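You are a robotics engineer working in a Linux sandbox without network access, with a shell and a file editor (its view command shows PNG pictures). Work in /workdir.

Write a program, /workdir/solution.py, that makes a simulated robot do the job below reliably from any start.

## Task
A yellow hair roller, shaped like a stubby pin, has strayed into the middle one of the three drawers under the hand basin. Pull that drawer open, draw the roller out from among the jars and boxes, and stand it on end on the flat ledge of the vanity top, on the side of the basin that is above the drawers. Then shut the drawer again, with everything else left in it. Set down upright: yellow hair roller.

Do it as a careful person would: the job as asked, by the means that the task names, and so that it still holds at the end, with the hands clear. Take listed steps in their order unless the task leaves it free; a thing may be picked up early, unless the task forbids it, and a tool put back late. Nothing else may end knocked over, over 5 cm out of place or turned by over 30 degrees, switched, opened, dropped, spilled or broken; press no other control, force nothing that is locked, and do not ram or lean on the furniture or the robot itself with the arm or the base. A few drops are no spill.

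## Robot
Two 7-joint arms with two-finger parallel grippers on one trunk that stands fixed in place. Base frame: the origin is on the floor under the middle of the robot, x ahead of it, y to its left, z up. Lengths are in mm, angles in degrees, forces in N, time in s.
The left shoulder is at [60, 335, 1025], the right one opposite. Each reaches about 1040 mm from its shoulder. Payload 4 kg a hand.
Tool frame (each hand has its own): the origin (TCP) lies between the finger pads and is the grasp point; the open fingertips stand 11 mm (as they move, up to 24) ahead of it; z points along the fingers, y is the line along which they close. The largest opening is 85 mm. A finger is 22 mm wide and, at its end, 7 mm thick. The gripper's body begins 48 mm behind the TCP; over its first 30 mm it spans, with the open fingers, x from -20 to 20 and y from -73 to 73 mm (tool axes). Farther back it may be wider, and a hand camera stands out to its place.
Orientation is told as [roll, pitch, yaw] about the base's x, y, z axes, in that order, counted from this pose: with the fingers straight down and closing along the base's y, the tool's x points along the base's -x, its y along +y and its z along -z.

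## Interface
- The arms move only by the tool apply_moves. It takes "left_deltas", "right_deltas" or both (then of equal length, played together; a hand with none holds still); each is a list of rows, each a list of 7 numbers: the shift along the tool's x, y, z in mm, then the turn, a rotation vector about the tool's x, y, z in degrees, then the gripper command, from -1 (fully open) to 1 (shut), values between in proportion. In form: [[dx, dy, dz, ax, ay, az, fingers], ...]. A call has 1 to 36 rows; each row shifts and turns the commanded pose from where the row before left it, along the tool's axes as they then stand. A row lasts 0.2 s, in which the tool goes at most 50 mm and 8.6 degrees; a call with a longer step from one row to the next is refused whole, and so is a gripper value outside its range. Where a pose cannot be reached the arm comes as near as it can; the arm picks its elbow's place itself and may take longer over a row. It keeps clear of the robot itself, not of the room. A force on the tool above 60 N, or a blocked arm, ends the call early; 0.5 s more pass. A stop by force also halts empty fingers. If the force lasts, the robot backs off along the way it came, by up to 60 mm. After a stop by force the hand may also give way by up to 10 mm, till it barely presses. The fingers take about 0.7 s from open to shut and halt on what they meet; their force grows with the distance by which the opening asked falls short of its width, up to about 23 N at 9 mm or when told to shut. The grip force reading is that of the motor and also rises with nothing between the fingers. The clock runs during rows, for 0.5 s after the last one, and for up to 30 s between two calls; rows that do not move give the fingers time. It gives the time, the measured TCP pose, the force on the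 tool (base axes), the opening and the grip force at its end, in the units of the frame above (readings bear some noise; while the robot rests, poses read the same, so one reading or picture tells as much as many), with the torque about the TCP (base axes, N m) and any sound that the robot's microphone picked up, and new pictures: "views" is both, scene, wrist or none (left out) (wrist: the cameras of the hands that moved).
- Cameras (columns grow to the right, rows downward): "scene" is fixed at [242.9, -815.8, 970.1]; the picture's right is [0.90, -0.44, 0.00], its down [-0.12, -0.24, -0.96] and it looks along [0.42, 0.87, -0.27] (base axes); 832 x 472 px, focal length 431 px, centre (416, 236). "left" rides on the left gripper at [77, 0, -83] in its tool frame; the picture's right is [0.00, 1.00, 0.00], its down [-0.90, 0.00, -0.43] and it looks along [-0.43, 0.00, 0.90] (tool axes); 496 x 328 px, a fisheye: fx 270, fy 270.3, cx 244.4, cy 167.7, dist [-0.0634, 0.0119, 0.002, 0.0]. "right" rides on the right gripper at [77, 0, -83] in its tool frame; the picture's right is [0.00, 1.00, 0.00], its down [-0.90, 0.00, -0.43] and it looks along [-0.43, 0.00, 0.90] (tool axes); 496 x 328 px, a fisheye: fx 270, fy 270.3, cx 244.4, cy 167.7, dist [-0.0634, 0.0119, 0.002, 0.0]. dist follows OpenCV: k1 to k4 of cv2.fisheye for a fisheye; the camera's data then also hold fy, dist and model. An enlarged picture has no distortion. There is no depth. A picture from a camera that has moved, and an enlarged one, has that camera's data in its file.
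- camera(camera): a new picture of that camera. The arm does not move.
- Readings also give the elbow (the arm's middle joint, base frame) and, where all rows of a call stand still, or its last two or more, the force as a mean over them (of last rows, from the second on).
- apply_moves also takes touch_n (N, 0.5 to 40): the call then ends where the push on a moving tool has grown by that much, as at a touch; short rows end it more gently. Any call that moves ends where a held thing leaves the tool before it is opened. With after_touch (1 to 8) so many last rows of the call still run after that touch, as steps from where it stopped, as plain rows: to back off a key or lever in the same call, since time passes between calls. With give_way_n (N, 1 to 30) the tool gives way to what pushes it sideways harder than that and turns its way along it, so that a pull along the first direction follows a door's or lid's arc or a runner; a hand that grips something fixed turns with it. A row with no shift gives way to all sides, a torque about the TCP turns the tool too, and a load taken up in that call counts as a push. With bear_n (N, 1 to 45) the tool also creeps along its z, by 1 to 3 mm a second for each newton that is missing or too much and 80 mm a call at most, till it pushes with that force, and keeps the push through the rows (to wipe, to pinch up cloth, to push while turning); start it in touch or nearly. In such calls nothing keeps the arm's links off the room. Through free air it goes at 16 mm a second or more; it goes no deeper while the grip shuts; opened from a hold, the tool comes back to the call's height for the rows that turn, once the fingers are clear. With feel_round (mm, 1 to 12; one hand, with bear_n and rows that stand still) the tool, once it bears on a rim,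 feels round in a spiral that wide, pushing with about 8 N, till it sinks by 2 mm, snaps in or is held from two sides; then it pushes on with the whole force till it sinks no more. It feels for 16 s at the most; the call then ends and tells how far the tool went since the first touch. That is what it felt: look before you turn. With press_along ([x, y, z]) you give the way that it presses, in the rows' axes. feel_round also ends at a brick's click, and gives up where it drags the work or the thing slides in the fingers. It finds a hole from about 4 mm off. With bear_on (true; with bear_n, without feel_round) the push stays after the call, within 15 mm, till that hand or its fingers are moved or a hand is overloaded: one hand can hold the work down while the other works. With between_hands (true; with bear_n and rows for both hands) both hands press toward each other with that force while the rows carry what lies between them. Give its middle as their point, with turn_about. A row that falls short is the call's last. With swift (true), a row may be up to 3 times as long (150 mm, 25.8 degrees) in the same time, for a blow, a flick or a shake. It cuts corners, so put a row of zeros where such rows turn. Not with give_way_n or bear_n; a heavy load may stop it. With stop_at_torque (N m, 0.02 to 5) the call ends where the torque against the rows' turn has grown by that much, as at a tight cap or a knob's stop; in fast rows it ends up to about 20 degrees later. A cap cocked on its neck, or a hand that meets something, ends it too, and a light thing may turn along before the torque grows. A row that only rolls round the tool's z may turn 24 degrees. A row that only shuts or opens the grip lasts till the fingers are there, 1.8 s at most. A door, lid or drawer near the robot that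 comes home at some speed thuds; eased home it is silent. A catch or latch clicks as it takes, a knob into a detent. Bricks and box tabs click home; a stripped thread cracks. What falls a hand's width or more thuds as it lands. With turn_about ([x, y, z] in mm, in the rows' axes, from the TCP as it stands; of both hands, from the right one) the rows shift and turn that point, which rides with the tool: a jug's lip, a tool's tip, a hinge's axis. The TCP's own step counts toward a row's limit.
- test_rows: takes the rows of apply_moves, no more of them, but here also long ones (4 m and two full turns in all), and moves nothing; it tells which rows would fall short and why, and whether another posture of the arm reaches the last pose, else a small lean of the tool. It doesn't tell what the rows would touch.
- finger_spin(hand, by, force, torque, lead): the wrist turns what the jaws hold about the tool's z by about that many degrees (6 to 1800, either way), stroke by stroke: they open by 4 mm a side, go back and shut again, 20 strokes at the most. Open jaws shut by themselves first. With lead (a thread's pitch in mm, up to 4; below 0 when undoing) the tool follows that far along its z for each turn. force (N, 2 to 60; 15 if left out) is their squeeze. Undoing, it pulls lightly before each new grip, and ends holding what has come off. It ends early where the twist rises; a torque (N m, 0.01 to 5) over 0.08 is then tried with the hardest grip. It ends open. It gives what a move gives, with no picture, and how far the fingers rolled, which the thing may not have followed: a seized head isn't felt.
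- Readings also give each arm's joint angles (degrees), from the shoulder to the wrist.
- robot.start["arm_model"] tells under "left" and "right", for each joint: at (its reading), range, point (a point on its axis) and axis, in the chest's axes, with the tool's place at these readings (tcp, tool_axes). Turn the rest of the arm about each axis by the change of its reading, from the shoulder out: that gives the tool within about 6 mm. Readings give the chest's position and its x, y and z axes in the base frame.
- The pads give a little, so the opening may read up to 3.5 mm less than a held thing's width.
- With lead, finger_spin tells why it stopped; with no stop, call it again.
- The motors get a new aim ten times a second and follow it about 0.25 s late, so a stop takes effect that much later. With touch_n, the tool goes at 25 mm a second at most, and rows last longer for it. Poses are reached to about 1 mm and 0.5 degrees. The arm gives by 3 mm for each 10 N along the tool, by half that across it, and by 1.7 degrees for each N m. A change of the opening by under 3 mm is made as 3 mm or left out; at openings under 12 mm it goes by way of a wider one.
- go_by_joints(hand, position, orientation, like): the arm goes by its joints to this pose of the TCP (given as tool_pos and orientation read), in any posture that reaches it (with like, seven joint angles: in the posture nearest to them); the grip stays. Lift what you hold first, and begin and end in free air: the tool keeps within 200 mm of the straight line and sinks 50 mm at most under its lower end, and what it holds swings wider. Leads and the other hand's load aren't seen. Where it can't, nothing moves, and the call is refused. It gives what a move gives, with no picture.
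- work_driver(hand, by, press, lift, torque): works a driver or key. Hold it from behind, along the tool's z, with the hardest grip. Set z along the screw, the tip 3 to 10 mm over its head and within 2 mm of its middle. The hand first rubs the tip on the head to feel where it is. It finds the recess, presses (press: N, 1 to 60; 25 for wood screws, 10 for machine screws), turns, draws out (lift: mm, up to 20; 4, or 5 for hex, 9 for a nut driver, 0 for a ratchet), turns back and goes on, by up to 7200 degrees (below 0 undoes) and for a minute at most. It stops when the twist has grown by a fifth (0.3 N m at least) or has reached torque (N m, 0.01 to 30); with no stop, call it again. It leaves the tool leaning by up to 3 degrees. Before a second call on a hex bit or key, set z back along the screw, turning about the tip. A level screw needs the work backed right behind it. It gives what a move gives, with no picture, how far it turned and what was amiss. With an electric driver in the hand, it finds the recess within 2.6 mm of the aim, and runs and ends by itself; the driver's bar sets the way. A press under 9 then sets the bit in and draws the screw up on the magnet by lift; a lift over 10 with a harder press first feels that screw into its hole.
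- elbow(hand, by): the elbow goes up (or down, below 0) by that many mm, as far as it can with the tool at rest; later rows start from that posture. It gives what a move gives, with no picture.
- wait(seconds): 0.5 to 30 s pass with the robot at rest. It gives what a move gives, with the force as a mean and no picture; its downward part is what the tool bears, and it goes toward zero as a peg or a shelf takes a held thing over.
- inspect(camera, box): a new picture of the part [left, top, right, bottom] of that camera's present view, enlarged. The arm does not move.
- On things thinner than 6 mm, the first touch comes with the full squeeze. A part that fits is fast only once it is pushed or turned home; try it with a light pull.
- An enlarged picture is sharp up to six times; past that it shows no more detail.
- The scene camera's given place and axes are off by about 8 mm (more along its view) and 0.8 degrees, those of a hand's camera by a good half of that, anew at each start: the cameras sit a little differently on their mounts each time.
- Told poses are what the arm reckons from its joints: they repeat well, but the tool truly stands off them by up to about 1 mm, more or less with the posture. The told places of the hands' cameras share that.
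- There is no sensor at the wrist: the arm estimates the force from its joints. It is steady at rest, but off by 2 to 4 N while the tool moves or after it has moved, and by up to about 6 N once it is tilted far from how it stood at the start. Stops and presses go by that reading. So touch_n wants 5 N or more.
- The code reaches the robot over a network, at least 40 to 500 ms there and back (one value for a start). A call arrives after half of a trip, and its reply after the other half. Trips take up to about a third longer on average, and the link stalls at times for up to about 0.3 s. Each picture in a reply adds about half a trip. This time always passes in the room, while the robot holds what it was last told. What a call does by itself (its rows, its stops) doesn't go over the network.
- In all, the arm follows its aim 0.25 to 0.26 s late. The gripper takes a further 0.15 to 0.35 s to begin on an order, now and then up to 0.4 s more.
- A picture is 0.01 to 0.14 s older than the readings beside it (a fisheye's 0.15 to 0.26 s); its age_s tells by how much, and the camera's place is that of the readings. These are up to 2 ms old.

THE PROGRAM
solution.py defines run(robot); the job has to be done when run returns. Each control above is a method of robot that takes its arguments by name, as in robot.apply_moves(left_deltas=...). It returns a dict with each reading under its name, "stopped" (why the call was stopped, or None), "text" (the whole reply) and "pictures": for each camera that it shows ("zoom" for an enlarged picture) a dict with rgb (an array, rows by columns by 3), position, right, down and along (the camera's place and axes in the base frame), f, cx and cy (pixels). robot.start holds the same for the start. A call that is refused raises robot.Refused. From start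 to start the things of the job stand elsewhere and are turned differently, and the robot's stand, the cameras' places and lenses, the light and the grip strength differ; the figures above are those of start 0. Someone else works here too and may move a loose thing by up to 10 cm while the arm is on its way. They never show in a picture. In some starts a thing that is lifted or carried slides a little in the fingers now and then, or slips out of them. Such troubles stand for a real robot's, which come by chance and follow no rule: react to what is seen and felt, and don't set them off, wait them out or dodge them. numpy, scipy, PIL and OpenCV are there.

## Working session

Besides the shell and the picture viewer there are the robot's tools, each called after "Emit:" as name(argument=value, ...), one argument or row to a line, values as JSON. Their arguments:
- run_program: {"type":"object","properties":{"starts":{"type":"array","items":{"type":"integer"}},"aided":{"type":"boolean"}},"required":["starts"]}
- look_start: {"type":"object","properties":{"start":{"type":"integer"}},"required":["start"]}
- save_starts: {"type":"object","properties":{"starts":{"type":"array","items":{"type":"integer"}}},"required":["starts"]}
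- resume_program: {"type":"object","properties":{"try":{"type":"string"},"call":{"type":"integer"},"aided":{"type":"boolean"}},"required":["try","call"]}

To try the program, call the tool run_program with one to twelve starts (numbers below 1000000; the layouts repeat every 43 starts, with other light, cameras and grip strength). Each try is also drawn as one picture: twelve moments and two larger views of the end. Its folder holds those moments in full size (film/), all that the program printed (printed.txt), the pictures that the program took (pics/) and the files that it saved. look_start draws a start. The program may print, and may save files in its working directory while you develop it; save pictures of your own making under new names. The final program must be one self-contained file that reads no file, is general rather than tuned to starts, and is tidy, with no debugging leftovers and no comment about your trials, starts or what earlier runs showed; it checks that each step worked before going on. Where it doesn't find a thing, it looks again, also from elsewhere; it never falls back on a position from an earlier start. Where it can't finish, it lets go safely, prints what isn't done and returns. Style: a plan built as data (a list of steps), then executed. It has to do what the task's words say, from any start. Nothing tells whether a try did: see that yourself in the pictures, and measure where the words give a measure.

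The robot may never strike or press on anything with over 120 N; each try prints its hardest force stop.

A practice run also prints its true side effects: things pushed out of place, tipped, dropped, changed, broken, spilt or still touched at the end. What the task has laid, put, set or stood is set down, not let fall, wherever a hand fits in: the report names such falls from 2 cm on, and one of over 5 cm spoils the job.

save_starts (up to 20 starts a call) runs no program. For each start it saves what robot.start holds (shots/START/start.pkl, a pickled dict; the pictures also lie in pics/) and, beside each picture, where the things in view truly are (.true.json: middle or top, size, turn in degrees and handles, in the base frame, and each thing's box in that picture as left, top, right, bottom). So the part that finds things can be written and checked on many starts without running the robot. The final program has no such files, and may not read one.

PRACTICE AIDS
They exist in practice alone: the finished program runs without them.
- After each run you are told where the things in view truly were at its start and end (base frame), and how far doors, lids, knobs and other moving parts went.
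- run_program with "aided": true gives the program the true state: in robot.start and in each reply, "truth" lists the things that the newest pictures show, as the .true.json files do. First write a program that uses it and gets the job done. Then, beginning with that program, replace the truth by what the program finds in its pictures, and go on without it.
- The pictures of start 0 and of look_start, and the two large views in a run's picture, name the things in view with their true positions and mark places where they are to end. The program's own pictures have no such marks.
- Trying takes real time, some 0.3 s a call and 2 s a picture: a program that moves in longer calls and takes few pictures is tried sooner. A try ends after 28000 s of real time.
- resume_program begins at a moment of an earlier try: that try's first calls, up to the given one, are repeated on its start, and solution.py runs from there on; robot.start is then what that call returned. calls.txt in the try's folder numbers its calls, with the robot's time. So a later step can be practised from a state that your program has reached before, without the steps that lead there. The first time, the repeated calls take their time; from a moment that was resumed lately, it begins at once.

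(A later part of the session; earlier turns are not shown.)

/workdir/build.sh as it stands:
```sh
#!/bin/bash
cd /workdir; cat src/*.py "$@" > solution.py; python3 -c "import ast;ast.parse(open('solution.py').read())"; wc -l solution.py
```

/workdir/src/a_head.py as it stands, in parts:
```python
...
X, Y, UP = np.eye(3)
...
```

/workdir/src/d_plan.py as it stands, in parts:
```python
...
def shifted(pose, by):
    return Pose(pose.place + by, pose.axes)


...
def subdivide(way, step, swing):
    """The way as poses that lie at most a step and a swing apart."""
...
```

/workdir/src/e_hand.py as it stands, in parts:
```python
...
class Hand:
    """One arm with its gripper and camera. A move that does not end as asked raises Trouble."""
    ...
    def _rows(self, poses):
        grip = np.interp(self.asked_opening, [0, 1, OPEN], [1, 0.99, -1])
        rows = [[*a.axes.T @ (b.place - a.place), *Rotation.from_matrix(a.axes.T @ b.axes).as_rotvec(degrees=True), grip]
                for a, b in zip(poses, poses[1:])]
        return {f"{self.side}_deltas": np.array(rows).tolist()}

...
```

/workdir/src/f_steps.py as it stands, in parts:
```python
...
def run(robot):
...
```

Emit:
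run_program(
  starts=[6,11,14,15,16,17,18,19,20,21,22,23],
  aided=true,
)

```text
start 6: the program ran to its end; ended at 130 s after 86 calls; force stops 0; side effects: none; picture: runs/018_start6/film.png
truly, at the start (base frame, mm): vanity second drawer middle [863.0, 107.0, 344.0], slid to 0.0 (shut 0.0, open 288.0); vanity top top [931.0, -23.0, 780.0], turned -90.0 degrees
truly, at the end (base frame, mm): vanity second drawer middle [863.0, 107.0, 344.0], slid to 0.0 (shut 0.0, open 288.0); yellow hair roller middle [806.0, -25.0, 808.0], turned 113.0 degrees; vanity top top [931.0, -23.0, 780.0], turned -90.0 degrees; vanity top drawer middle [852.0, 107.0, 541.0], slid to 0.0 (shut 0.0, open 288.0); rose soap middle [914.0, 207.0, 510.0], turned -89.0 degrees; vanity door middle [732.0, 459.0, 372.0], turned to 0.0 degrees (shut 0.0, open 92.0)
truly, parts that move: vanity second drawer slides from 0 (shut) to 288 (open) mm: 0 at the start, 0 to 288 on the way, 0 at the end; vanity top drawer slides from 0 (shut) to 288 (open) mm: 0 at the start, 0 to 0 on the way, 0 at the end; vanity door turns from 0 (shut) to 92 (open) degrees: 0 at the start, 0 to 0 on the way, 0 at the end; vanity lowest drawer slides from 0 (shut) to 288 (open) mm: 0 at the start, 0 to 0 on the way, 0 at the end; basin mixer lever turns from 0 (shut) to 26 (open) degrees: -0 at the start, -0 to -0 on the way, -0 at the end
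The roller stands on the ledge and the drawer is shut.

start 11: the program ran to its end; ended at 117 s after 84 calls; force stops 0; side effects: none; picture: runs/018_start11/film.png
truly, at the start (base frame, mm): vanity second drawer middle [863.0, 107.0, 344.0], slid to 0.0 (shut 0.0, open 288.0); vanity top top [931.0, -23.0, 780.0], turned -90.0 degrees
truly, at the end (base frame, mm): vanity second drawer middle [863.0, 107.0, 344.0], slid to 0.0 (shut 0.0, open 288.0); yellow hair roller middle [804.0, -21.0, 808.0], turned 101.0 degrees; vanity top top [931.0, -23.0, 780.0], turned -90.0 degrees; vanity top drawer middle [852.0, 107.0, 541.0], slid to 0.0 (shut 0.0, open 288.0); vanity door middle [732.0, 459.0, 372.0], turned to 0.0 degrees (shut 0.0, open 92.0)
truly, parts that move: vanity second drawer slides from 0 (shut) to 288 (open) mm: 0 at the start, 0 to 288 on the way, 0 at the end; vanity top drawer slides from 0 (shut) to 288 (open) mm: 0 at the start, 0 to 0 on the way, 0 at the end; vanity door turns from 0 (shut) to 92 (open) degrees: 0 at the start, 0 to 0 on the way, 0 at the end; vanity lowest drawer slides from 0 (shut) to 288 (open) mm: 0 at the start, 0 to 0 on the way, 0 at the end; basin mixer lever turns from 0 (shut) to 26 (open) degrees: -0 at the start, -0 to -0 on the way, -0 at the end
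The roller stands on the ledge and the drawer is shut.

start 14: the program ran to its end; ended at 482 s after 238 calls; force stops 0; side effects: yellow hair roller tipped; picture: runs/018_start14/film.png
truly, at the start (base frame, mm): vanity second drawer middle [863.0, 57.0, 344.0], slid to 0.0 (shut 0.0, open 288.0); vanity top top [931.0, -73.0, 780.0], turned -90.0 degrees
truly, at the end (base frame, mm): vanity second drawer middle [576.0, 57.0, 344.0], slid to 287.5 (shut 0.0, open 288.0); yellow hair roller middle [625.0, -31.0, 303.0], turned -121.0 degrees; vanity top top [931.0, -73.0, 780.0], turned -90.0 degrees; cotton buds middle [575.0, 56.0, 310.0], turned -87.0 degrees; cotton buds middle [647.0, 55.0, 310.0], turned -88.0 degrees; cotton buds middle [501.0, 58.0, 310.0], turned -90.0 degrees; sticking plasters middle [752.0, -40.0, 340.0], turned -90.0 degrees; sticking plasters middle [752.0, 60.0, 340.0], turned -90.0 degrees; lid middle [591.0, 161.0, 354.0], turned -53.0 degrees; cold cream middle [591.0, 161.0, 324.0], turned -53.0 degrees; lid middle [506.0, 159.0, 354.0], turned -54.0 degrees; cold cream middle [506.0, 159.0, 324.0], turned -54.0 degrees; sticking plasters middle [753.0, 160.0, 340.0], turned -90.0 degrees; vanity top drawer middle [852.0, 57.0, 541.0], slid to 0.0 (shut 0.0, open 288.0); vanity lowest drawer middle [863.0, 57.0, 135.0], slid to 0.0 (shut 0.0, open 288.0); vanity door middle [732.0, 409.0, 372.0], turned to 0.0 degrees (shut 0.0, open 92.0)
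truly, parts that move: vanity second drawer slides from 0 (shut) to 288 (open) mm: 0 at the start, 0 to 288 on the way, 287.5 at the end; vanity top drawer slides from 0 (shut) to 288 (open) mm: 0 at the start, 0 to 0 on the way, 0 at the end; vanity door turns from 0 (shut) to 92 (open) degrees: 0 at the start, 0 to 0 on the way, 0 at the end; vanity lowest drawer slides from 0 (shut) to 288 (open) mm: 0 at the start, 0 to 0 on the way, 0 at the end
Could not carry it to the ledge: stopped in row 10 (left hand): the held thing left the tool; the commanded pose is now the measured one.
Could not carry it to the ledge: there is no way to carry the roller.
Could not carry it to the ledge: there is no way to carry the roller.
Could not carry it to the ledge: the roller has slid to the fingertips.
Could not carry it to the ledge: there is no way to carry the roller.
Could not carry it to the ledge: the roller has slid to the fingertips.
Could not carry it to the ledge: there is no way to carry the roller.
Could not carry it to the ledge: there is no way to carry the roller.
Not done: find the roller; grasp the roller; carry it to the ledge; set it down; check that it stands; return to the drawer; take the knob again; push the drawer shut; withdraw the hand

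start 15: the program ran to its end; ended at 143 s after 83 calls; force stops 0; side effects: none; picture: runs/018_start15/film.png
truly, at the start (base frame, mm): vanity second drawer middle [913.0, 57.0, 344.0], slid to 0.0 (shut 0.0, open 288.0); vanity top top [981.0, -73.0, 780.0], turned -90.0 degrees
truly, at the end (base frame, mm): vanity second drawer middle [913.0, 57.0, 344.0], slid to 0.0 (shut 0.0, open 288.0); yellow hair roller middle [850.0, -71.0, 808.0], turned -136.0 degrees; vanity top top [981.0, -73.0, 780.0], turned -90.0 degrees; vanity top drawer middle [902.0, 57.0, 541.0], slid to 0.0 (shut 0.0, open 288.0); vanity door middle [782.0, 409.0, 372.0], turned to 0.0 degrees (shut 0.0, open 92.0)
truly, parts that move: vanity second drawer slides from 0 (shut) to 288 (open) mm: 0 at the start, 0 to 288 on the way, 0 at the end; vanity top drawer slides from 0 (shut) to 288 (open) mm: 0 at the start, 0 to 0 on the way, 0 at the end; vanity door turns from 0 (shut) to 92 (open) degrees: 0 at the start, 0 to 0 on the way, 0 at the end; vanity lowest drawer slides from 0 (shut) to 288 (open) mm: 0 at the start, 0 to 0 on the way, 0 at the end; basin mixer lever turns from 0 (shut) to 26 (open) degrees: -0 at the start, -0 to -0 on the way, -0 at the end
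The roller stands on the ledge and the drawer is shut.

start 16: the program ran to its end; ended at 326 s after 203 calls; force stops 0; side effects: yellow hair roller tipped; picture: runs/018_start16/film.png
truly, at the start (base frame, mm): vanity second drawer middle [863.0, 7.0, 344.0], slid to 0.0 (shut 0.0, open 288.0); vanity top top [931.0, -123.0, 780.0], turned -90.0 degrees
truly, at the end (base frame, mm): vanity second drawer middle [575.0, 7.0, 344.0], slid to 288.0 (shut 0.0, open 288.0); yellow hair roller middle [540.0, -101.0, 303.0], turned 41.0 degrees; vanity top top [931.0, -123.0, 780.0], turned -90.0 degrees; cotton buds middle [501.0, -5.0, 310.0], turned -90.0 degrees; cotton buds middle [574.0, -7.0, 310.0], turned -87.0 degrees; lid middle [506.0, 96.0, 354.0], turned -54.0 degrees; cotton buds middle [646.0, -9.0, 310.0], turned -88.0 degrees; lid middle [590.0, 98.0, 354.0], turned -53.0 degrees; cold cream middle [506.0, 96.0, 324.0], turned -54.0 degrees; cold cream middle [590.0, 98.0, 324.0], turned -53.0 degrees; sticking plasters middle [752.0, -103.0, 340.0], turned -90.0 degrees; sticking plasters middle [752.0, -3.0, 340.0], turned -90.0 degrees; sticking plasters middle [752.0, 97.0, 340.0], turned -90.0 degrees; vanity top drawer middle [852.0, 7.0, 541.0], slid to 0.0 (shut 0.0, open 288.0)
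truly, parts that move: vanity second drawer slides from 0 (shut) to 288 (open) mm: 0 at the start, 0 to 288 on the way, 288 at the end; vanity top drawer slides from 0 (shut) to 288 (open) mm: 0 at the start, 0 to 0 on the way, 0 at the end; vanity door turns from 0 (shut) to 92 (open) degrees: 0 at the start, 0 to 0 on the way, 0 at the end; vanity lowest drawer slides from 0 (shut) to 288 (open) mm: 0 at the start, 0 to 0 on the way, 0 at the end
Could not carry it to the ledge: stopped in row 16 (left hand): the held thing left the tool; the commanded pose is now the measured one.
Could not grasp the roller: there was no room for the fingers round the roller.
Could not grasp the roller: there was no room for the fingers round the roller.
Could not grasp the roller: there was no room for the fingers round the roller.
Could not grasp the roller: there was no room for the fingers round the roller.
Could not grasp the roller: there was no room for the fingers round the roller.
Could not grasp the roller: there was no room for the fingers round the roller.
Could not grasp the roller: the fingers did not get round the roller.
Could not grasp the roller: the fingers did not get round the roller.
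Not done: find the roller; grasp the roller; carry it to the ledge; set it down; check that it stands; return to the drawer; take the knob again; push the drawer shut; withdraw the hand

start 17: the program ran to its end; ended at 120 s after 83 calls; force stops 0; side effects: none; picture: runs/018_start17/film.png
truly, at the start (base frame, mm): vanity second drawer middle [813.0, 7.0, 344.0], slid to 0.0 (shut 0.0, open 288.0); vanity top top [881.0, -123.0, 780.0], turned -90.0 degrees
truly, at the end (base frame, mm): vanity second drawer middle [813.0, 7.0, 344.0], slid to 0.0 (shut 0.0, open 288.0); yellow hair roller middle [750.0, -120.0, 808.0], turned -17.0 degrees; vanity top top [881.0, -123.0, 780.0], turned -90.0 degrees; vanity top drawer middle [802.0, 7.0, 541.0], slid to 0.0 (shut 0.0, open 288.0); vanity door middle [682.0, 359.0, 372.0], turned to 0.0 degrees (shut 0.0, open 92.0)
truly, parts that move: vanity second drawer slides from 0 (shut) to 288 (open) mm: 0 at the start, 0 to 288 on the way, 0 at the end; vanity top drawer slides from 0 (shut) to 288 (open) mm: 0 at the start, 0 to 0 on the way, 0 at the end; vanity door turns from 0 (shut) to 92 (open) degrees: 0 at the start, 0 to 0 on the way, 0 at the end; vanity lowest drawer slides from 0 (shut) to 288 (open) mm: 0 at the start, 0 to 0 on the way, 0 at the end; basin mixer lever turns from 0 (shut) to 26 (open) degrees: -0 at the start, -0 to -0 on the way, -0 at the end
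The roller stands on the ledge and the drawer is shut.

start 18: the program ran to its end; ended at 135 s after 84 calls; force stops 0; side effects: none; picture: runs/018_start18/film.png
truly, at the start (base frame, mm): vanity second drawer middle [813.0, 57.0, 344.0], slid to 0.0 (shut 0.0, open 288.0); vanity top top [881.0, -73.0, 780.0], turned -90.0 degrees
truly, at the end (base frame, mm): vanity second drawer middle [813.0, 57.0, 344.0], slid to 0.0 (shut 0.0, open 288.0); yellow hair roller middle [753.0, -70.0, 808.0], turned -174.0 degrees; vanity top top [881.0, -73.0, 780.0], turned -90.0 degrees; vanity top drawer middle [802.0, 57.0, 541.0], slid to 0.0 (shut 0.0, open 288.0); vanity door middle [682.0, 409.0, 372.0], turned to 0.0 degrees (shut 0.0, open 92.0)
truly, parts that move: vanity second drawer slides from 0 (shut) to 288 (open) mm: 0 at the start, 0 to 288 on the way, 0 at the end; vanity top drawer slides from 0 (shut) to 288 (open) mm: 0 at the start, 0 to 0 on the way, 0 at the end; vanity door turns from 0 (shut) to 92 (open) degrees: 0 at the start, 0 to 0 on the way, 0 at the end; vanity lowest drawer slides from 0 (shut) to 288 (open) mm: 0 at the start, 0 to 0 on the way, 0 at the end; basin mixer lever turns from 0 (shut) to 26 (open) degrees: -0 at the start, -0 to -0 on the way, -0 at the end
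The roller stands on the ledge and the drawer is shut.

start 19: the program ran to its end; ended at 319 s after 253 calls; force stops 0; side effects: yellow hair roller tipped; picture: runs/018_start19/film.png
truly, at the start (base frame, mm): vanity second drawer middle [863.0, 107.0, 344.0], slid to 0.0 (shut 0.0, open 288.0); vanity top top [931.0, -23.0, 780.0], turned -90.0 degrees
truly, at the end (base frame, mm): vanity second drawer middle [575.0, 107.0, 344.0], slid to 288.0 (shut 0.0, open 288.0); yellow hair roller middle [539.0, -14.0, 303.0], turned -14.0 degrees; vanity top top [931.0, -23.0, 780.0], turned -90.0 degrees; cotton buds middle [574.0, 89.0, 310.0], turned -87.0 degrees; cotton buds middle [501.0, 91.0, 310.0], turned -90.0 degrees; cotton buds middle [646.0, 88.0, 310.0], turned -88.0 degrees; lid middle [506.0, 192.0, 354.0], turned -54.0 degrees; lid middle [590.0, 194.0, 354.0], turned -53.0 degrees; cold cream middle [506.0, 192.0, 324.0], turned -54.0 degrees; cold cream middle [590.0, 194.0, 324.0], turned -53.0 degrees; sticking plasters middle [752.0, -3.0, 340.0], turned -90.0 degrees; sticking plasters middle [752.0, 93.0, 340.0], turned -90.0 degrees; sticking plasters middle [752.0, 193.0, 340.0], turned -90.0 degrees; vanity top drawer middle [852.0, 107.0, 541.0], slid to 0.0 (shut 0.0, open 288.0); vanity lowest drawer middle [863.0, 107.0, 135.0], slid to 0.0 (shut 0.0, open 288.0); rose soap middle [914.0, 207.0, 510.0], turned -89.0 degrees
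truly, parts that move: vanity second drawer slides from 0 (shut) to 288 (open) mm: 0 at the start, 0 to 288 on the way, 288 at the end; vanity top drawer slides from 0 (shut) to 288 (open) mm: 0 at the start, 0 to 0 on the way, 0 at the end; vanity door turns from 0 (shut) to 92 (open) degrees: 0 at the start, 0 to 0 on the way, 0 at the end; vanity lowest drawer slides from 0 (shut) to 288 (open) mm: 0 at the start, 0 to 0 on the way, 0 at the end
Could not carry it to the ledge: stopped in row 5 (left hand): the held thing left the tool; the commanded pose is now the measured one.
Could not carry it to the ledge: stopped in row 6 (left hand): the held thing left the tool; the commanded pose is now the measured one.
Could not carry it to the ledge: stopped in row 9 (left hand): the held thing left the tool; the commanded pose is now the measured one.
Could not carry it to the ledge: stopped in row 6 (left hand): the held thing left the tool; the commanded pose is now the measured one.
Could not carry it to the ledge: stopped in row 7 (left hand): the held thing left the tool; the commanded pose is now the measured one.
Could not carry it to the ledge: there is no way to carry the roller.
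Could not carry it to the ledge: there is no way to carry the roller.
Could not carry it to the ledge: the roller has slid to the fingertips.
Not done: find the roller; grasp the roller; carry it to the ledge; set it down; check that it stands; return to the drawer; take the knob again; push the drawer shut; withdraw the hand

start 20: the program ran to its end; ended at 120 s after 84 calls; force stops 0; side effects: none; picture: runs/018_start20/film.png
truly, at the start (base frame, mm): vanity second drawer middle [863.0, 57.0, 344.0], slid to 0.0 (shut 0.0, open 288.0); vanity top top [931.0, -73.0, 780.0], turned -90.0 degrees
truly, at the end (base frame, mm): vanity second drawer middle [863.0, 57.0, 344.0], slid to 0.0 (shut 0.0, open 288.0); yellow hair roller middle [804.0, -72.0, 808.0], turned 136.0 degrees; vanity top top [931.0, -73.0, 780.0], turned -90.0 degrees; vanity top drawer middle [852.0, 57.0, 541.0], slid to 0.0 (shut 0.0, open 288.0); rose soap middle [914.0, 157.0, 510.0], turned -89.0 degrees; vanity door middle [732.0, 409.0, 372.0], turned to 0.0 degrees (shut 0.0, open 92.0)
truly, parts that move: vanity second drawer slides from 0 (shut) to 288 (open) mm: 0 at the start, 0 to 288 on the way, 0 at the end; vanity top drawer slides from 0 (shut) to 288 (open) mm: 0 at the start, 0 to 0 on the way, 0 at the end; vanity door turns from 0 (shut) to 92 (open) degrees: 0 at the start, 0 to 0 on the way, 0 at the end; vanity lowest drawer slides from 0 (shut) to 288 (open) mm: 0 at the start, 0 to 0 on the way, 0 at the end; basin mixer lever turns from 0 (shut) to 26 (open) degrees: -0 at the start, -0 to -0 on the way, -0 at the end
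The roller stands on the ledge and the drawer is shut.

start 21: the program ran to its end; ended at 147 s after 83 calls; force stops 0; side effects: none; picture: runs/018_start21/film.png
truly, at the start (base frame, mm): vanity second drawer middle [913.0, 57.0, 344.0], slid to 0.0 (shut 0.0, open 288.0); vanity top top [981.0, -73.0, 780.0], turned -90.0 degrees
truly, at the end (base frame, mm): vanity second drawer middle [913.0, 57.0, 344.0], slid to 0.0 (shut 0.0, open 288.0); yellow hair roller middle [854.0, -70.0, 808.0], turned -52.0 degrees; vanity top top [981.0, -73.0, 780.0], turned -90.0 degrees; vanity top drawer middle [902.0, 57.0, 541.0], slid to 0.0 (shut 0.0, open 288.0); vanity door middle [782.0, 409.0, 372.0], turned to 0.0 degrees (shut 0.0, open 92.0)
truly, parts that move: vanity second drawer slides from 0 (shut) to 288 (open) mm: 0 at the start, 0 to 288 on the way, 0 at the end; vanity top drawer slides from 0 (shut) to 288 (open) mm: 0 at the start, 0 to 0 on the way, 0 at the end; vanity door turns from 0 (shut) to 92 (open) degrees: 0 at the start, 0 to 0 on the way, 0 at the end; vanity lowest drawer slides from 0 (shut) to 288 (open) mm: 0 at the start, 0 to 0 on the way, 0 at the end; basin mixer lever turns from 0 (shut) to 26 (open) degrees: -0 at the start, -0 to -0 on the way, -0 at the end
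The roller stands on the ledge and the drawer is shut.

start 22: the program ran to its end; ended at 434 s after 234 calls; force stops 0; side effects: yellow hair roller tipped; picture: runs/018_start22/film.png
truly, at the start (base frame, mm): vanity second drawer middle [913.0, 57.0, 344.0], slid to 0.0 (shut 0.0, open 288.0); vanity top top [981.0, -73.0, 780.0], turned -90.0 degrees
truly, at the end (base frame, mm): vanity second drawer middle [625.0, 57.0, 344.0], slid to 287.9 (shut 0.0, open 288.0); yellow hair roller middle [637.0, -60.0, 303.0], turned 23.0 degrees; vanity top top [981.0, -73.0, 780.0], turned -90.0 degrees; cotton buds middle [624.0, 56.0, 310.0], turned -87.0 degrees; cotton buds middle [551.0, 58.0, 310.0], turned -90.0 degrees; cotton buds middle [696.0, 55.0, 310.0], turned -88.0 degrees; lid middle [556.0, 159.0, 354.0], turned -54.0 degrees; sticking plasters middle [802.0, -40.0, 340.0], turned -90.0 degrees; cold cream middle [556.0, 159.0, 324.0], turned -54.0 degrees; sticking plasters middle [802.0, 60.0, 340.0], turned -90.0 degrees; sticking plasters middle [802.0, 160.0, 340.0], turned -90.0 degrees; vanity top drawer middle [902.0, 57.0, 541.0], slid to 0.0 (shut 0.0, open 288.0); vanity lowest drawer middle [913.0, 57.0, 135.0], slid to 0.0 (shut 0.0, open 288.0)
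truly, parts that move: vanity second drawer slides from 0 (shut) to 288 (open) mm: 0 at the start, 0 to 288 on the way, 287.9 at the end; vanity top drawer slides from 0 (shut) to 288 (open) mm: 0 at the start, 0 to 0 on the way, 0 at the end; vanity door turns from 0 (shut) to 92 (open) degrees: 0 at the start, 0 to 0 on the way, 0 at the end; vanity lowest drawer slides from 0 (shut) to 288 (open) mm: 0 at the start, 0 to 0 on the way, 0 at the end
Could not carry it to the ledge: stopped in row 5 (left hand): the held thing left the tool; the commanded pose is now the measured one.
Could not carry it to the ledge: stopped in row 16 (left hand): the held thing left the tool; the commanded pose is now the measured one.
Could not carry it to the ledge: there is no way to carry the roller.
Could not carry it to the ledge: there is no way to carry the roller.
Could not carry it to the ledge: there is no way to carry the roller.
Could not carry it to the ledge: there is no way to carry the roller.
Could not carry it to the ledge: there is no way to carry the roller.
Could not carry it to the ledge: there is no way to carry the roller.
Not done: find the roller; grasp the roller; carry it to the ledge; set it down; check that it stands; return to the drawer; take the knob again; push the drawer shut; withdraw the hand

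start 23: the program ran to its end; ended at 133 s after 83 calls; force stops 0; side effects: none; picture: runs/018_start23/film.png
truly, at the start (base frame, mm): vanity second drawer middle [863.0, 107.0, 344.0], slid to 0.0 (shut 0.0, open 288.0); vanity top top [931.0, -23.0, 780.0], turned -90.0 degrees
truly, at the end (base frame, mm): vanity second drawer middle [863.0, 107.0, 344.0], slid to 0.0 (shut 0.0, open 288.0); yellow hair roller middle [801.0, -20.0, 808.0], turned -26.0 degrees; vanity top top [931.0, -23.0, 780.0], turned -90.0 degrees; vanity top drawer middle [852.0, 107.0, 541.0], slid to 0.0 (shut 0.0, open 288.0); vanity door middle [732.0, 459.0, 372.0], turned to 0.0 degrees (shut 0.0, open 92.0)
truly, parts that move: vanity second drawer slides from 0 (shut) to 288 (open) mm: 0 at the start, 0 to 288 on the way, 0 at the end; vanity top drawer slides from 0 (shut) to 288 (open) mm: 0 at the start, 0 to 0 on the way, 0 at the end; vanity door turns from 0 (shut) to 92 (open) degrees: 0 at the start, 0 to 0 on the way, 0 at the end; vanity lowest drawer slides from 0 (shut) to 288 (open) mm: 0 at the start, 0 to 0 on the way, 0 at the end; basin mixer lever turns from 0 (shut) to 26 (open) degrees: -0 at the start, -0 to -0 on the way, -0 at the end
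The roller stands on the ledge and the drawer is shut.
```

```bash
cd /workdir && cat > dev/brief.sh <<'E'
#!/bin/bash
# brief.sh run... : the notes without plain moves
for r in "$@"; do echo "== $r"; grep -v -E '^STEP|look_at_knob|find_contents|look_at_load| test |   fit ' /workdir/runs/$r/notes.txt | awk '!/ apply | go_by / || /reach|leant|left the|limit|blocked/' | sed "s/array//g; s/'//g; s/cpu.*//; s/, tilt,/ t/; s/, yaw,/ y/; s/F \[[^]]*\]//; s/(left hand): //; s/; the comm.*//; s/\.0\b//g; s/  */ /g" | cut -c1-${W:-170}; done
E
dev/brief.sh 018_start19 018_start14
```

```text
== 018_start19
 locate_roller (c[541.6 4.9 318.5] a[ 0 0 100], rel, [130, -102, -52], misfit 0.29, 3, TRUE, ([542, 3, 318] t 0 y 0)) 
 hover_over_roller (hold, c[-1. 0. 15.7] a[ 50 0 -87], open 48 cost 2.1, clear, ([15.3])) 
 locate_in_hand (misfit 0.39, c[542.2 5.2 355.3] a[ -2 -18 98], TRUE, ([541, 2, 353] t 0 y 0)) 
 46 apply 29 t 54.9 [542.9, 8.7, 483.9] [-0.1, 30, 82.8] w 0 J [ -5 98 -45 72 44 23 63] stopped in row 5 the held thing left the tool
FAILED carry it to the ledge : stopped in row 5 the held thing left the tool
 locate_roller (c[539.6 5.1 318.5] a[ 0 0 100], rel, [128, -101, -52], misfit 0.26, 3, TRUE, ([539, 3, 318] t 0 y 16)) 
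 hover_over_roller (hold, c[-1. 0. 15.7] a[ 50 0 -87], open 48 cost 2.1, clear, ([14.7])) 
 hover_over_roller (hold, c[-1. 0. 15.7] a[ 50 0 -87], open 48 cost 2.1, clear, ([14.9])) 
 locate_in_hand (misfit 0.29, c[539. 2.1 352.7] a[ 1 0 100], TRUE, ([539, 3, 353] t 0 y 16)) 
 76 apply 29 t 82.9 [539.9, 11.2, 516.2] [0.3, 30, 82.5] w 0 J [ -5 94 -44 76 41 23 64] stopped in row 6 the held thing left the tool
FAILED carry it to the ledge : stopped in row 6 the held thing left the tool
 locate_roller (c[537.5 5.4 318.5] a[ 0 0 100], rel, [125, -101, -52], misfit 0.26, 3, TRUE, ([538, 3, 318] t 0 y 15)) 
 hover_over_roller (hold, c[-1. 0. 15.7] a[ 50 0 -87], open 48 cost 2.1, clear, ([12.6])) 
 locate_in_hand (misfit 0.10, c[537.7 3.4 352.3] a[ 0 0 100], TRUE, ([537, 4, 353] t 0 y 15)) 
 102 apply 30 t 109 [577.1, 16.3, 524] [0, 30.4, 82.6] w 0 J [ -6 95 -48 68 39 30 68] stopped in row 9 the held thing left the tool
FAILED carry it to the ledge : stopped in row 9 the held thing left the tool
 locate_roller (c[543.7 5.4 318.5] a[ 0 0 100], rel, [132, -101, -52], misfit 0.28, 3, TRUE, ([544, 3, 318] t 0 y 16)) 
 hover_over_roller (hold, c[-1. 0. 15.7] a[ 50 0 -87], open 48 cost 2.1, clear, ([15.])) 
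 hover_over_roller (hold, c[-1. 0. 15.7] a[ 50 0 -87], open 48 cost 2.1, clear, ([16.4])) 
 locate_in_hand (misfit 0.11, c[542.5 2.4 352.6] a[ 0 0 100], TRUE, ([542, 3, 354] t 0 y 16)) 
 132 apply 30 t 136.2 [544, 10.9, 503.3] [-0.2, 29.7, 82.6] w 0 J [ -4 95 -43 74 40 22 64] stopped in row 6 the held thing left the tool
FAILED carry it to the ledge : stopped in row 6 the held thing left the tool
 locate_roller (c[542.1 9.6 318.5] a[ 0 0 100], rel, [130, -97, -52], misfit 0.24, 3, TRUE, ([542, 8, 318] t 0 y 13)) 
 hover_over_roller (hold, c[-5. 0. 16.7] a[ 50 0 -87], open 48 cost 3, clear, ([16.6])) 
 locate_in_hand (misfit 0.09, c[542.8 8.4 352.2] a[ 0 0 100], TRUE, ([542, 9, 353] t 0 y 13)) 
 158 apply 30 t 162.3 [543.1, 12, 519.5] [0.3, 29.6, 82.8] w 0 J [ -4 92 -43 76 38 23 64] stopped in row 7 the held thing left the tool
FAILED carry it to the ledge : stopped in row 7 the held thing left the tool
 locate_roller (c[533.2 -9.7 303.8] a[-25 -97 0], rel, [121, -116, -67], misfit 0.41, 3, TRUE, ([532, -13, 303] t 90 y -13)) 
 hover_over_roller (hold, c[-5.8 0. 20.6] a[-97 0 26], open 48 cost 8.1, clear, ([6.2])) 
 hover_over_roller (hold, c[-5.8 0. 20.6] a[-97 0 26], open 48 cost 8.1, clear, ([6.2])) 
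 locate_in_hand (misfit 0.21, c[533.5 -15. 337.9] a[-25 -97 -2], TRUE, ([532, -14, 338] t 90 y -14)) 
FAILED carry it to the ledge : there is no way to carry the roller
 locate_roller (c[533.1 -11.7 303.8] a[-26 -97 0], rel, [121, -118, -67], misfit 0.36, 3, TRUE, ([533, -13, 303] t 90 y -14)) 
 hover_over_roller (hold, c[-5.8 0. 20.6] a[-97 0 26], open 48 cost 8.1, clear, ([6.2])) 
 hover_over_roller (hold, c[-5.8 0. 20.6] a[-97 0 26], open 48 cost 8.1, clear, ([6.2])) 
 locate_in_hand (misfit 0.28, c[535.5 -15.3 338.6] a[-26 -97 -3], TRUE, ([535, -14, 338] t 90 y -15)) 
FAILED carry it to the ledge : there is no way to carry the roller
 locate_roller (c[537.6 -11.3 303.8] a[-26 -97 0], rel, [126, -118, -67], misfit 0.40, 3, TRUE, ([536, -14, 303] t 90 y -14)) 
 hover_over_roller (hold, c[-5.8 0. 20.6] a[-97 0 26], open 48 cost 8.1, clear, ([6.2])) 
 hover_over_roller (hold, c[-5.8 0. 20.6] a[-97 0 26], open 48 cost 8.1, clear, ([6.2])) 
 locate_in_hand (misfit 0.18, c[540. -16. 334.2] a[-25 -97 -2], TRUE, ([539, -14, 335] t 91 y -15)) 
FAILED carry it to the ledge : the roller has slid to the fingertips
== 018_start14
 locate_roller (c[547.7 -54.4 318.5] a[ 0 0 100], rel, [139, -112, -52], misfit 0.19, 3, TRUE, ([546, -54, 318] t 0 y -125)) 
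 hover_over_roller (hold, c[-6. 0. 16.] a[ 60 0 -80], open 48 cost 3, clear, ([19.2])) 
 locate_in_hand (misfit 0.12, c[547.2 -54.6 352.1] a[ 0 3 100], TRUE, ([547, -54, 354] t 0 y -124)) 
 46 apply 30 t 64 [573.8, -32.5, 553.9] [0.9, 35.9, 94.7] w 0 J [ -6 94 -50 76 49 18 46] stopped in row 10 the held thing left the tool
FAILED carry it to the ledge : stopped in row 10 the held thing left the tool
 locate_roller (c[614.3 -46.8 303.8] a[ 99 -16 0], rel, [206, -104, -67], misfit 0.30, 3, TRUE, ([614, -48, 303] t 90 y -100)) 
 hover_over_roller (hold, c[ 4.8 -2.2 21.8] a[ 80 -37 46], open 51 cost 26.8, clear, ([1.8])) 
 locate_in_hand (misfit 0.45, c[613. -47.3 336.5] a[ 85 -52 -3], TRUE, ([613, -48, 338] t 90 y -123)) 
FAILED carry it to the ledge : there is no way to carry the roller
 locate_roller (c[614.8 -45.8 303.8] a[ 85 -53 0], rel, [206, -103, -67], misfit 0.29, 3, TRUE, ([614, -47, 303] t 90 y -122)) 
 hover_over_roller (hold, c[-1.7 0. 18. ] a[87 0 50], open 48 cost 7.2, clear, ([3.])) 
 locate_in_hand (misfit 0.35, c[614.2 -44. 335.1] a[ 85 -53 2], TRUE, ([615, -44, 337] t 90 y -122)) 
FAILED carry it to the ledge : there is no way to carry the roller
 locate_roller (c[616.9 -44.6 303.8] a[ 85 -53 0], rel, [208, -102, -67], misfit 0.29, 3, TRUE, ([616, -45, 303] t 90 y -122)) 
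 hover_over_roller (hold, c[-8.7 0. 14. ] a[87 0 50], open 48 cost 9.6, clear, ([3.])) 
 locate_in_hand (misfit 0.30, c[616.9 -42.9 335. ] a[ 85 -52 -2], TRUE, ([617, -43, 338] t 90 y -122)) 
FAILED carry it to the ledge : the roller has slid to the fingertips
 locate_roller (c[619.1 -42.6 303.8] a[ 85 -53 0], rel, [210, -100, -67], misfit 0.28, 3, TRUE, ([618, -43, 303] t 90 y -122)) 
 hover_over_roller (hold, c[ 5.8 0. 20.6] a[97 0 26], open 48 cost 8.1, clear, ([3.3])) 
 locate_in_hand (misfit 0.49, c[618.7 -40.3 339. ] a[ 85 -52 -1], TRUE, ([619, -41, 338] t 90 y -121)) 
FAILED carry it to the ledge : there is no way to carry the roller
 locate_roller (c[621. -40. 303.8] a[ 85 -52 0], rel, [212, -97, -67], misfit 0.29, 3, TRUE, ([620, -41, 303] t 90 y -122)) 
 hover_over_roller (hold, c[ 5.8 0. 20.6] a[97 0 26], open 48 cost 8.1, clear, ([5.5])) 
 locate_in_hand (misfit 0.36, c[620.9 -37.7 332.2] a[ 86 -52 -2], TRUE, ([622, -39, 334] t 93 y -120)) 
FAILED carry it to the ledge : the roller has slid to the fingertips
 locate_roller (c[622.8 -37.2 303.8] a[ 86 -51 0], rel, [214, -95, -67], misfit 0.28, 3, TRUE, ([622, -38, 303] t 90 y -121)) 
 hover_over_roller (hold, c[ 5.8 0. 20.6] a[97 0 26], open 48 cost 8.1, clear, ([5.1])) 
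 locate_in_hand (misfit 0.45, c[623.1 -33.9 334.9] a[ 85 -51 -16], TRUE, ([624, -35, 337] t 90 y -121)) 
FAILED carry it to the ledge : there is no way to carry the roller
 locate_roller (c[624.7 -34.4 303.8] a[ 86 -51 0], rel, [216, -92, -67], misfit 0.29, 3, TRUE, ([624, -35, 303] t 90 y -121)) 
 hover_over_roller (hold, c[-1.9 0. 18.5] a[97 0 26], open 48 cost 6.8, clear, ([5.8])) 
 locate_in_hand (misfit 0.30, c[624.2 -31.4 335.7] a[ 86 -51 2], TRUE, ([625, -32, 338] t 90 y -121)) 
FAILED carry it to the ledge : there is no way to carry the roller
```

```bash
cd /workdir && W=150 dev/brief.sh 018_start16 018_start22 | cut -c1-150; sed -n 38,50p runs/018_start19/calls.txt | cut -c1-250; for r in 018_start{6,11,15,17,18,20,21,23}; do grep locate_in_hand runs/$r/notes.txt | sed "s/cpu.*//; s/.*misfit//" | tr '\n' '|' | sed "s/'//g; s/, TRUE,//g; s/, yaw[^)]*//g;s/\.0\b//g; s/  */ /g"; echo; done
```

```text
== 018_start16
 locate_roller (c[ 551.3 -129. 318.5] a[ 0 0 100], rel, [142, -135, -52], misfit 0.21, 3, TRUE, ([551, -130, 318] t 0 y 157)) 
 hover_over_roller (hold, c[-1.2 0. 20.6] a[ 60 0 -80], open 48 cost 6.5, clear, ([5.3])) 
 locate_in_hand (misfit 0.20, c[ 551.8 -131.6 347.8] a[ 0 6 100], TRUE, ([551, -130, 349] t 0 y 157)) 
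 46 apply 29 t 62.8 [573.3, -84.2, 722] [0.8, 31.5, 120.6] w 0 J [ 19 60 -22 92 23 4 11] stopped in row 16 the held thing left the tool
FAILED carry it to the ledge : stopped in row 16 the held thing left the tool
 locate_roller (c[505.9 -98.6 303.8] a[-64 77 0], rel, [97, -105, -67], misfit 0.30, 3, TRUE, ([504, -101, 303] t 90 y -140)) 
 nudge_roller 
FAILED grasp the roller : there was no room for the fingers round the roller
 locate_roller (c[506.1 -98.8 303.8] a[-64 77 0], rel, [97, -105, -67], misfit 0.30, 3, TRUE, ([504, -101, 303] t 90 y -140)) 
 nudge_roller 
FAILED grasp the roller : there was no room for the fingers round the roller
 locate_roller (c[ 506.6 -100.1 303.8] a[-64 77 0], rel, [98, -106, -67], misfit 0.32, 3, TRUE, ([505, -103, 303] t 90 y -140)) 
 nudge_roller 
FAILED grasp the roller : there was no room for the fingers round the roller
 locate_roller (c[ 507.7 -102.2 303.8] a[-64 77 0], rel, [99, -108, -67], misfit 0.32, 3, TRUE, ([506, -105, 303] t 90 y -140)) 
 nudge_roller 
FAILED grasp the roller : there was no room for the fingers round the roller
 locate_roller (c[ 518.7 -101.6 303.8] a[-64 77 0], rel, [110, -108, -67], misfit 0.29, 3, TRUE, ([518, -104, 303] t 90 y 40)) 
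 nudge_roller 
FAILED grasp the roller : there was no room for the fingers round the roller
 locate_roller (c[ 530.1 -100.2 303.8] a[-64 77 0], rel, [121, -106, -67], misfit 0.31, 3, TRUE, ([529, -103, 303] t 90 y 40)) 
 nudge_roller 
FAILED grasp the roller : there was no room for the fingers round the roller
 locate_roller (c[540.9 -98.4 303.8] a[-65 76 0], rel, [132, -104, -67], misfit 0.31, 3, TRUE, ([540, -101, 303] t 90 y 41)) 
 hover_over_roller (hold, c[ 9.5 1.9 21.5] a[-95 -19 -25], open 42 cost 19.9, clear, ([2.6])) 
FAILED grasp the roller : the fingers did not get round the roller
 locate_roller (c[540.9 -98.6 303.8] a[-64 76 0], rel, [132, -105, -67], misfit 0.30, 3, TRUE, ([540, -101, 303] t 90 y 41)) 
 hover_over_roller (hold, c[ 9.5 1.9 21.5] a[-95 -19 -25], open 42 cost 19.9, clear, ([2.6])) 
FAILED grasp the roller : the fingers did not get round the roller
== 018_start22
 locate_roller (c[587.3 -54. 318.5] a[ 0 0 100], rel, [128, -111, -52], misfit 0.21, 3, TRUE, ([585, -53, 318] t 0 y 49)) 
 hover_over_roller (hold, c[-6. 0. 16.] a[ 60 0 -80], open 48 cost 3, clear, ([9.8])) 
 locate_in_hand (misfit 0.12, c[586.9 -54.2 353.1] a[ 0 -1 100], TRUE, ([588, -53, 354] t 0 y 50)) 
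 46 apply 30 t 67.7 [586.7, -48.5, 471.5] [0.2, 37.1, 90.4] w 0 J [ -2 107 -54 59 41 25 67] stopped in row 5 the held thing left the tool
FAILED carry it to the ledge : stopped in row 5 the held thing left the tool
 locate_roller (c[587.6 -55.9 318.5] a[ 0 0 100], rel, [128, -113, -52], misfit 0.20, 3, TRUE, ([585, -55, 318] t 0 y 69)) 
 hover_over_roller (hold, c[-6. 0. 16.] a[ 60 0 -80], open 48 cost 3, clear, ([10.1])) 
 locate_in_hand (misfit 0.10, c[586.4 -56.1 351.8] a[ 0 -1 100], TRUE, ([587, -55, 353] t 0 y 68)) 
 72 apply 30 t 105.6 [622.3, -33.6, 718.9] [0.3, 33, 107.3] w 0 J [ 0 70 -42 82 32 20 33] stopped in row 16 the held thing left the tool
FAILED carry it to the ledge : stopped in row 16 the held thing left the tool
 locate_roller (c[628.1 -65.2 303.8] a[ -2 -100 0], rel, [169, -122, -67], misfit 0.30, 3, TRUE, ([625, -64, 303] t 90 y -1)) 
 hover_over_roller (hold, c[ 5.1 1.1 21.9] a[85 19 49], open 55 cost 16.1, clear, ([3.3])) 
 locate_in_hand (misfit 0.31, c[627.1 -64.2 337.2] a[ 17 -98 3], TRUE, ([628, -63, 338] t 90 y 10)) 
FAILED carry it to the ledge : there is no way to carry the roller
 locate_roller (c[630.1 -64.7 303.8] a[ 18 -98 0], rel, [171, -121, -67], misfit 0.30, 3, TRUE, ([627, -63, 303] t 90 y 10)) 
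 hover_over_roller (hold, c[ 5.2 0. 22. ] a[87 0 50], open 48 cost 8.4, clear, ([4.])) 
 locate_in_hand (misfit 0.25, c[629.2 -63.7 336.7] a[ 19 -98 0], TRUE, ([629, -63, 338] t 90 y 11)) 
FAILED carry it to the ledge : there is no way to carry the roller
 locate_roller (c[631.6 -63.8 303.8] a[ 19 -98 0], rel, [173, -120, -67], misfit 0.30, 3, TRUE, ([629, -63, 303] t 90 y 11)) 
 hover_over_roller (hold, c[ 5.2 0. 22. ] a[87 0 50], open 48 cost 8.4, clear, ([4.])) 
 locate_in_hand (misfit 0.31, c[630.9 -63.5 336.6] a[ 19 -98 -1], TRUE, ([631, -63, 338] t 90 y 11)) 
FAILED carry it to the ledge : there is no way to carry the roller
 locate_roller (c[634.7 -65. 303.8] a[ 20 -98 0], rel, [176, -122, -67], misfit 0.31, 3, TRUE, ([632, -64, 303] t 90 y 11)) 
 hover_over_roller (hold, c[ 5.1 1.1 21.9] a[85 19 49], open 55 cost 16.1, clear, ([3.3])) 
 locate_in_hand (misfit 0.28, c[634.4 -63.2 337.4] a[ 38 -92 1], TRUE, ([634, -62, 339] t 90 y 23)) 
FAILED carry it to the ledge : there is no way to carry the roller
 locate_roller (c[637.1 -62.7 303.8] a[ 39 -92 0], rel, [178, -119, -67], misfit 0.32, 3, TRUE, ([634, -62, 303] t 90 y 22)) 
 hover_over_roller (hold, c[ 5.2 0. 22. ] a[87 0 50], open 48 cost 8.4, clear, ([4.])) 
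 locate_in_hand (misfit 0.24, c[636.8 -62.4 336.4] a[ 38 -92 2], TRUE, ([637, -61, 338] t 90 y 22)) 
FAILED carry it to the ledge : there is no way to carry the roller
 locate_roller (c[639.4 -61.3 303.8] a[ 39 -92 0], rel, [180, -118, -67], misfit 0.32, 3, TRUE, ([637, -61, 303] t 90 y 22)) 
 hover_over_roller (hold, c[ 5.2 0. 22. ] a[87 0 50], open 48 cost 8.4, clear, ([4.])) 
 locate_in_hand (misfit 0.25, c[638.1 -61.8 336.8] a[ 39 -92 -1], TRUE, ([638, -61, 338] t 90 y 23)) 
FAILED carry it to the ledge : there is no way to carry the roller
38 45.9 s inspect
39 46.7 s apply_moves
40 50.1 s apply_moves
41 51.7 s apply_moves
42 52.9 s apply_moves
43 52.9 s camera
44 53.0 s inspect
45 53.6 s test_rows
46 54.9 s apply_moves
47 55.0 s test_rows
48 59.1 s apply_moves
49 60.8 s apply_moves
50 60.9 s camera
 0.13, c[544.2 -30.5 354.6] a[ 0 1 100] ([544, -30, 354], tilt, 0)) | 0.14, c[806.3 -25.1 842.6] a[ 0 0 100] ([806, -24, 842], tilt, 1)) | 0.13, c[808.2 -24.5 809.3] a[ 0 0 100] ([808, -24, 809], tilt, 0)) |
 0.13, c[537.4 5. 352.6] a[ 0 0 100] ([537, 4, 354], tilt, 0)) | 0.13, c[804.2 -20.7 842.5] a[ 0 0 100] ([804, -21, 844], tilt, 0)) | 0.13, c[804.1 -20.3 807.5] a[ 0 0 100] ([804, -21, 809], tilt, 0)) |
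 0.12, c[574.6 -65. 352. ] a[ 0 -1 100] ([575, -65, 353], tilt, 0)) | 0.15, c[850.8 -70.9 842.8] a[ -2 1 100] ([850, -71, 845], tilt, 1)) | 0.13, c[851.1 -71. 806.8] a[ -2 1 100] ([850, -71, 809], tilt, 0)) |
 0.12, c[465. -89. 351.6] a[ 2 2 100] ([465, -89, 353], tilt, 0)) | 0.15, c[ 749.8 -121.5 843.3] a[ -1 1 100] ([750, -121, 845], tilt, 1)) | 0.11, c[ 750.7 -120.7 807.2] a[ -1 0 100] ([751, -121, 809], tilt, 2)) |
 0.15, c[474.5 -60.1 352.1] a[ 0 0 100] ([475, -60, 353], tilt, 0)) | 0.09, c[753.2 -71.6 844.8] a[ -2 1 100] ([753, -71, 846], tilt, 0)) | 0.10, c[754.3 -71.8 806.7] a[ -2 1 100] ([754, -72, 809], tilt, 0)) |
 0.33, c[521.1 -51.4 353.9] a[ 0 -1 100] ([522, -51, 354], tilt, 0)) | 0.15, c[801.9 -72.5 841.9] a[ 0 1 100] ([803, -71, 843], tilt, 0)) | 0.20, c[803.2 -72. 807.4] a[ 0 1 100] ([804, -72, 809], tilt, 0)) |
 0.12, c[569. -54.2 351.5] a[ 0 0 100] ([570, -55, 353], tilt, 0)) | 0.13, c[851.9 -69. 839.3] a[ 2 -1 100] ([852, -69, 842], tilt, 1)) | 0.09, c[853.9 -68.9 805.7] a[ 1 0 100] ([854, -69, 809], tilt, 1)) |
 0.17, c[547.5 -16.9 351.8] a[ 0 0 100] ([548, -17, 354], tilt, 0)) | 0.27, c[801.1 -19.9 845.2] a[ 0 0 100] ([801, -19, 846], tilt, 0)) | 0.12, c[802.3 -20. 806.2] a[ -1 0 100] ([802, -20, 809], tilt, 0)) |
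```

View /workdir/runs/018_start19/film.png

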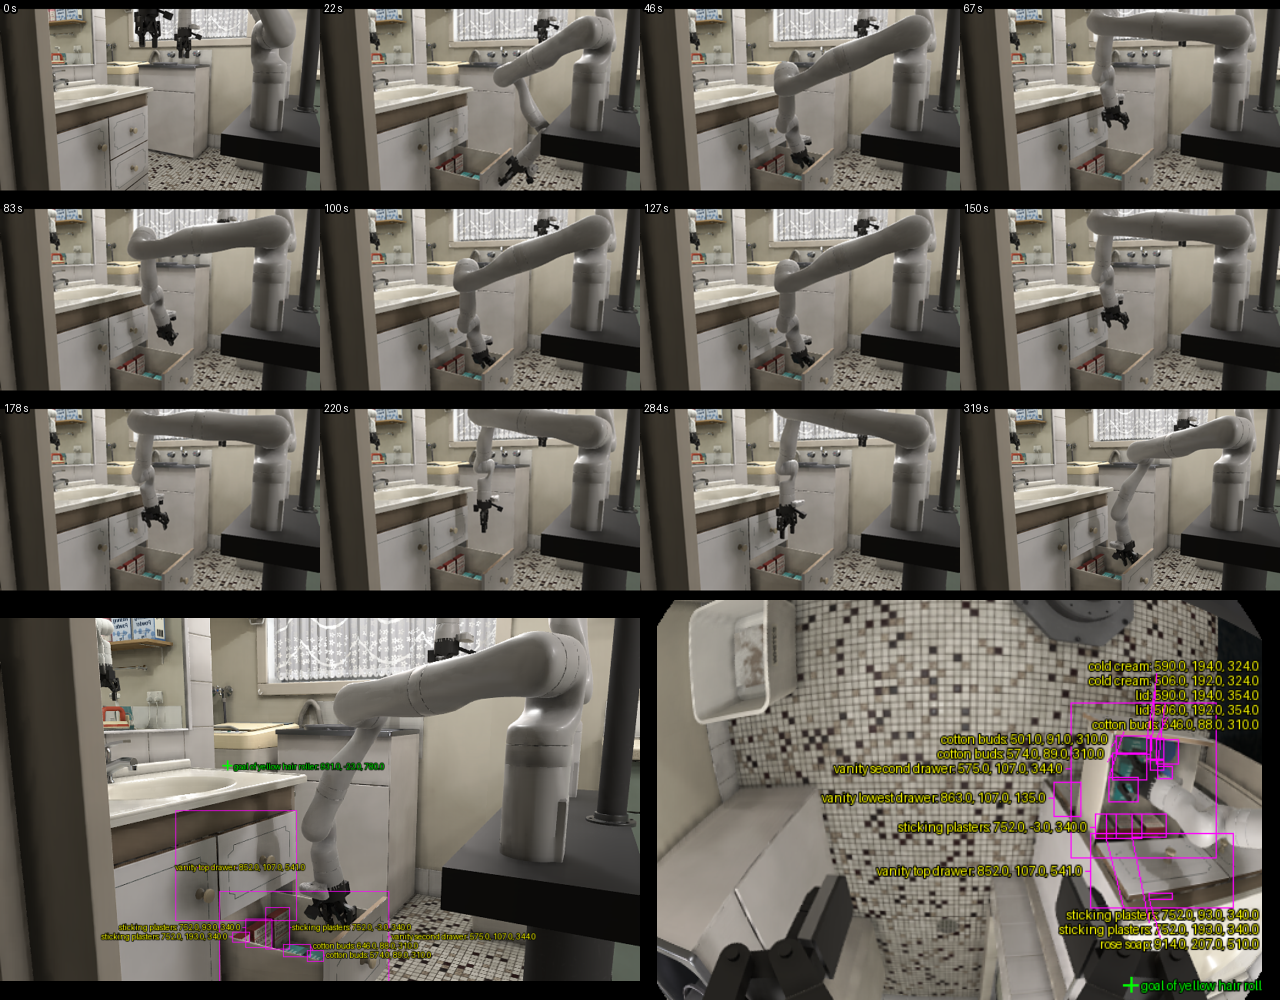

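```bash
cd /workdir && cat > dev/exp1.py <<'E'

def run(robot):
    hand = Hand(robot, "left"); hand.asked_opening = 0
    print({k: robot.start[k] for k in ('clock', 'left_width', 'left_grip_force', 'left_tool_pos')})
    for i in range(14):
        r = robot.apply_moves(**hand._rows(subdivide([hand.pose, shifted(hand.pose, 28 * UP)], 14, 7)), views='wrist'); hand.reading = r
        t = [t for t in r['truth'] if 'yellow' in t['name']]
        print(r['clock'], r['left_tool_pos'], r['left_width'], r['left_grip_force'], t and np.round(np.array(t[0]['centre']) - r['left_tool_pos']), r['stopped'])
        if r['stopped']: break
E
./build.sh dev/exp1.py
```

```text
1028 solution.py
```

Emit:
resume_program(
  try="018_start19",
  call=42,
  aided=true,
)

```text
start 19: the program ran to its end; ended at 55 s after 2 calls; force stops 0; side effects: none; picture: runs/019_start19/film.png
truly, at the start (base frame, mm): vanity second drawer middle [863.0, 107.0, 344.0], slid to 0.0 (shut 0.0, open 288.0); vanity top top [931.0, -23.0, 780.0], turned -90.0 degrees
truly, at the end (base frame, mm): vanity second drawer middle [575.0, 107.0, 344.0], slid to 288.0 (shut 0.0, open 288.0); yellow hair roller middle [542.0, 2.0, 318.0], turned 20.0 degrees; vanity top top [931.0, -23.0, 780.0], turned -90.0 degrees; cotton buds middle [574.0, 89.0, 310.0], turned -87.0 degrees; cotton buds middle [501.0, 91.0, 310.0], turned -90.0 degrees; cotton buds middle [646.0, 88.0, 310.0], turned -88.0 degrees; lid middle [506.0, 192.0, 354.0], turned -54.0 degrees; cold cream middle [506.0, 192.0, 324.0], turned -54.0 degrees; sticking plasters middle [752.0, -3.0, 340.0], turned -90.0 degrees; sticking plasters middle [752.0, 93.0, 340.0], turned -90.0 degrees; sticking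 plasters middle [752.0, 193.0, 340.0], turned -90.0 degrees; vanity top drawer middle [852.0, 107.0, 541.0], slid to 0.0 (shut 0.0, open 288.0); dental floss middle [902.0, 116.0, 507.0], turned -90.0 degrees; rose soap middle [914.0, 207.0, 510.0], turned -89.0 degrees; vanity lowest drawer middle [863.0, 107.0, 135.0], slid to 0.0 (shut 0.0, open 288.0)
truly, parts that move: vanity second drawer slides from 0 (shut) to 288 (open) mm: 0 at the start, 0 to 288 on the way, 288 at the end; vanity top drawer slides from 0 (shut) to 288 (open) mm: 0 at the start, 0 to 0 on the way, 0 at the end; vanity door turns from 0 (shut) to 92 (open) degrees: 0 at the start, 0 to 0 on the way, 0 at the end; vanity lowest drawer slides from 0 (shut) to 288 (open) mm: 0 at the start, 0 to 0 on the way, 0 at the end
{'clock': 52.9, 'left_width': 27.5, 'left_grip_force': 30.0, 'left_tool_pos': [542.7, 8.8, 367.4]}
53.8 [542.4, 9.4, 394.7] 27.5 30.8 [ -1.  -6. -14.] None
55.0 [542.3, 9.0, 422.6] 0.0 24.8 [  -0.   -7. -105.] stopped in row 2 (left hand): the held thing left the tool; the commanded pose is now the measured one
```

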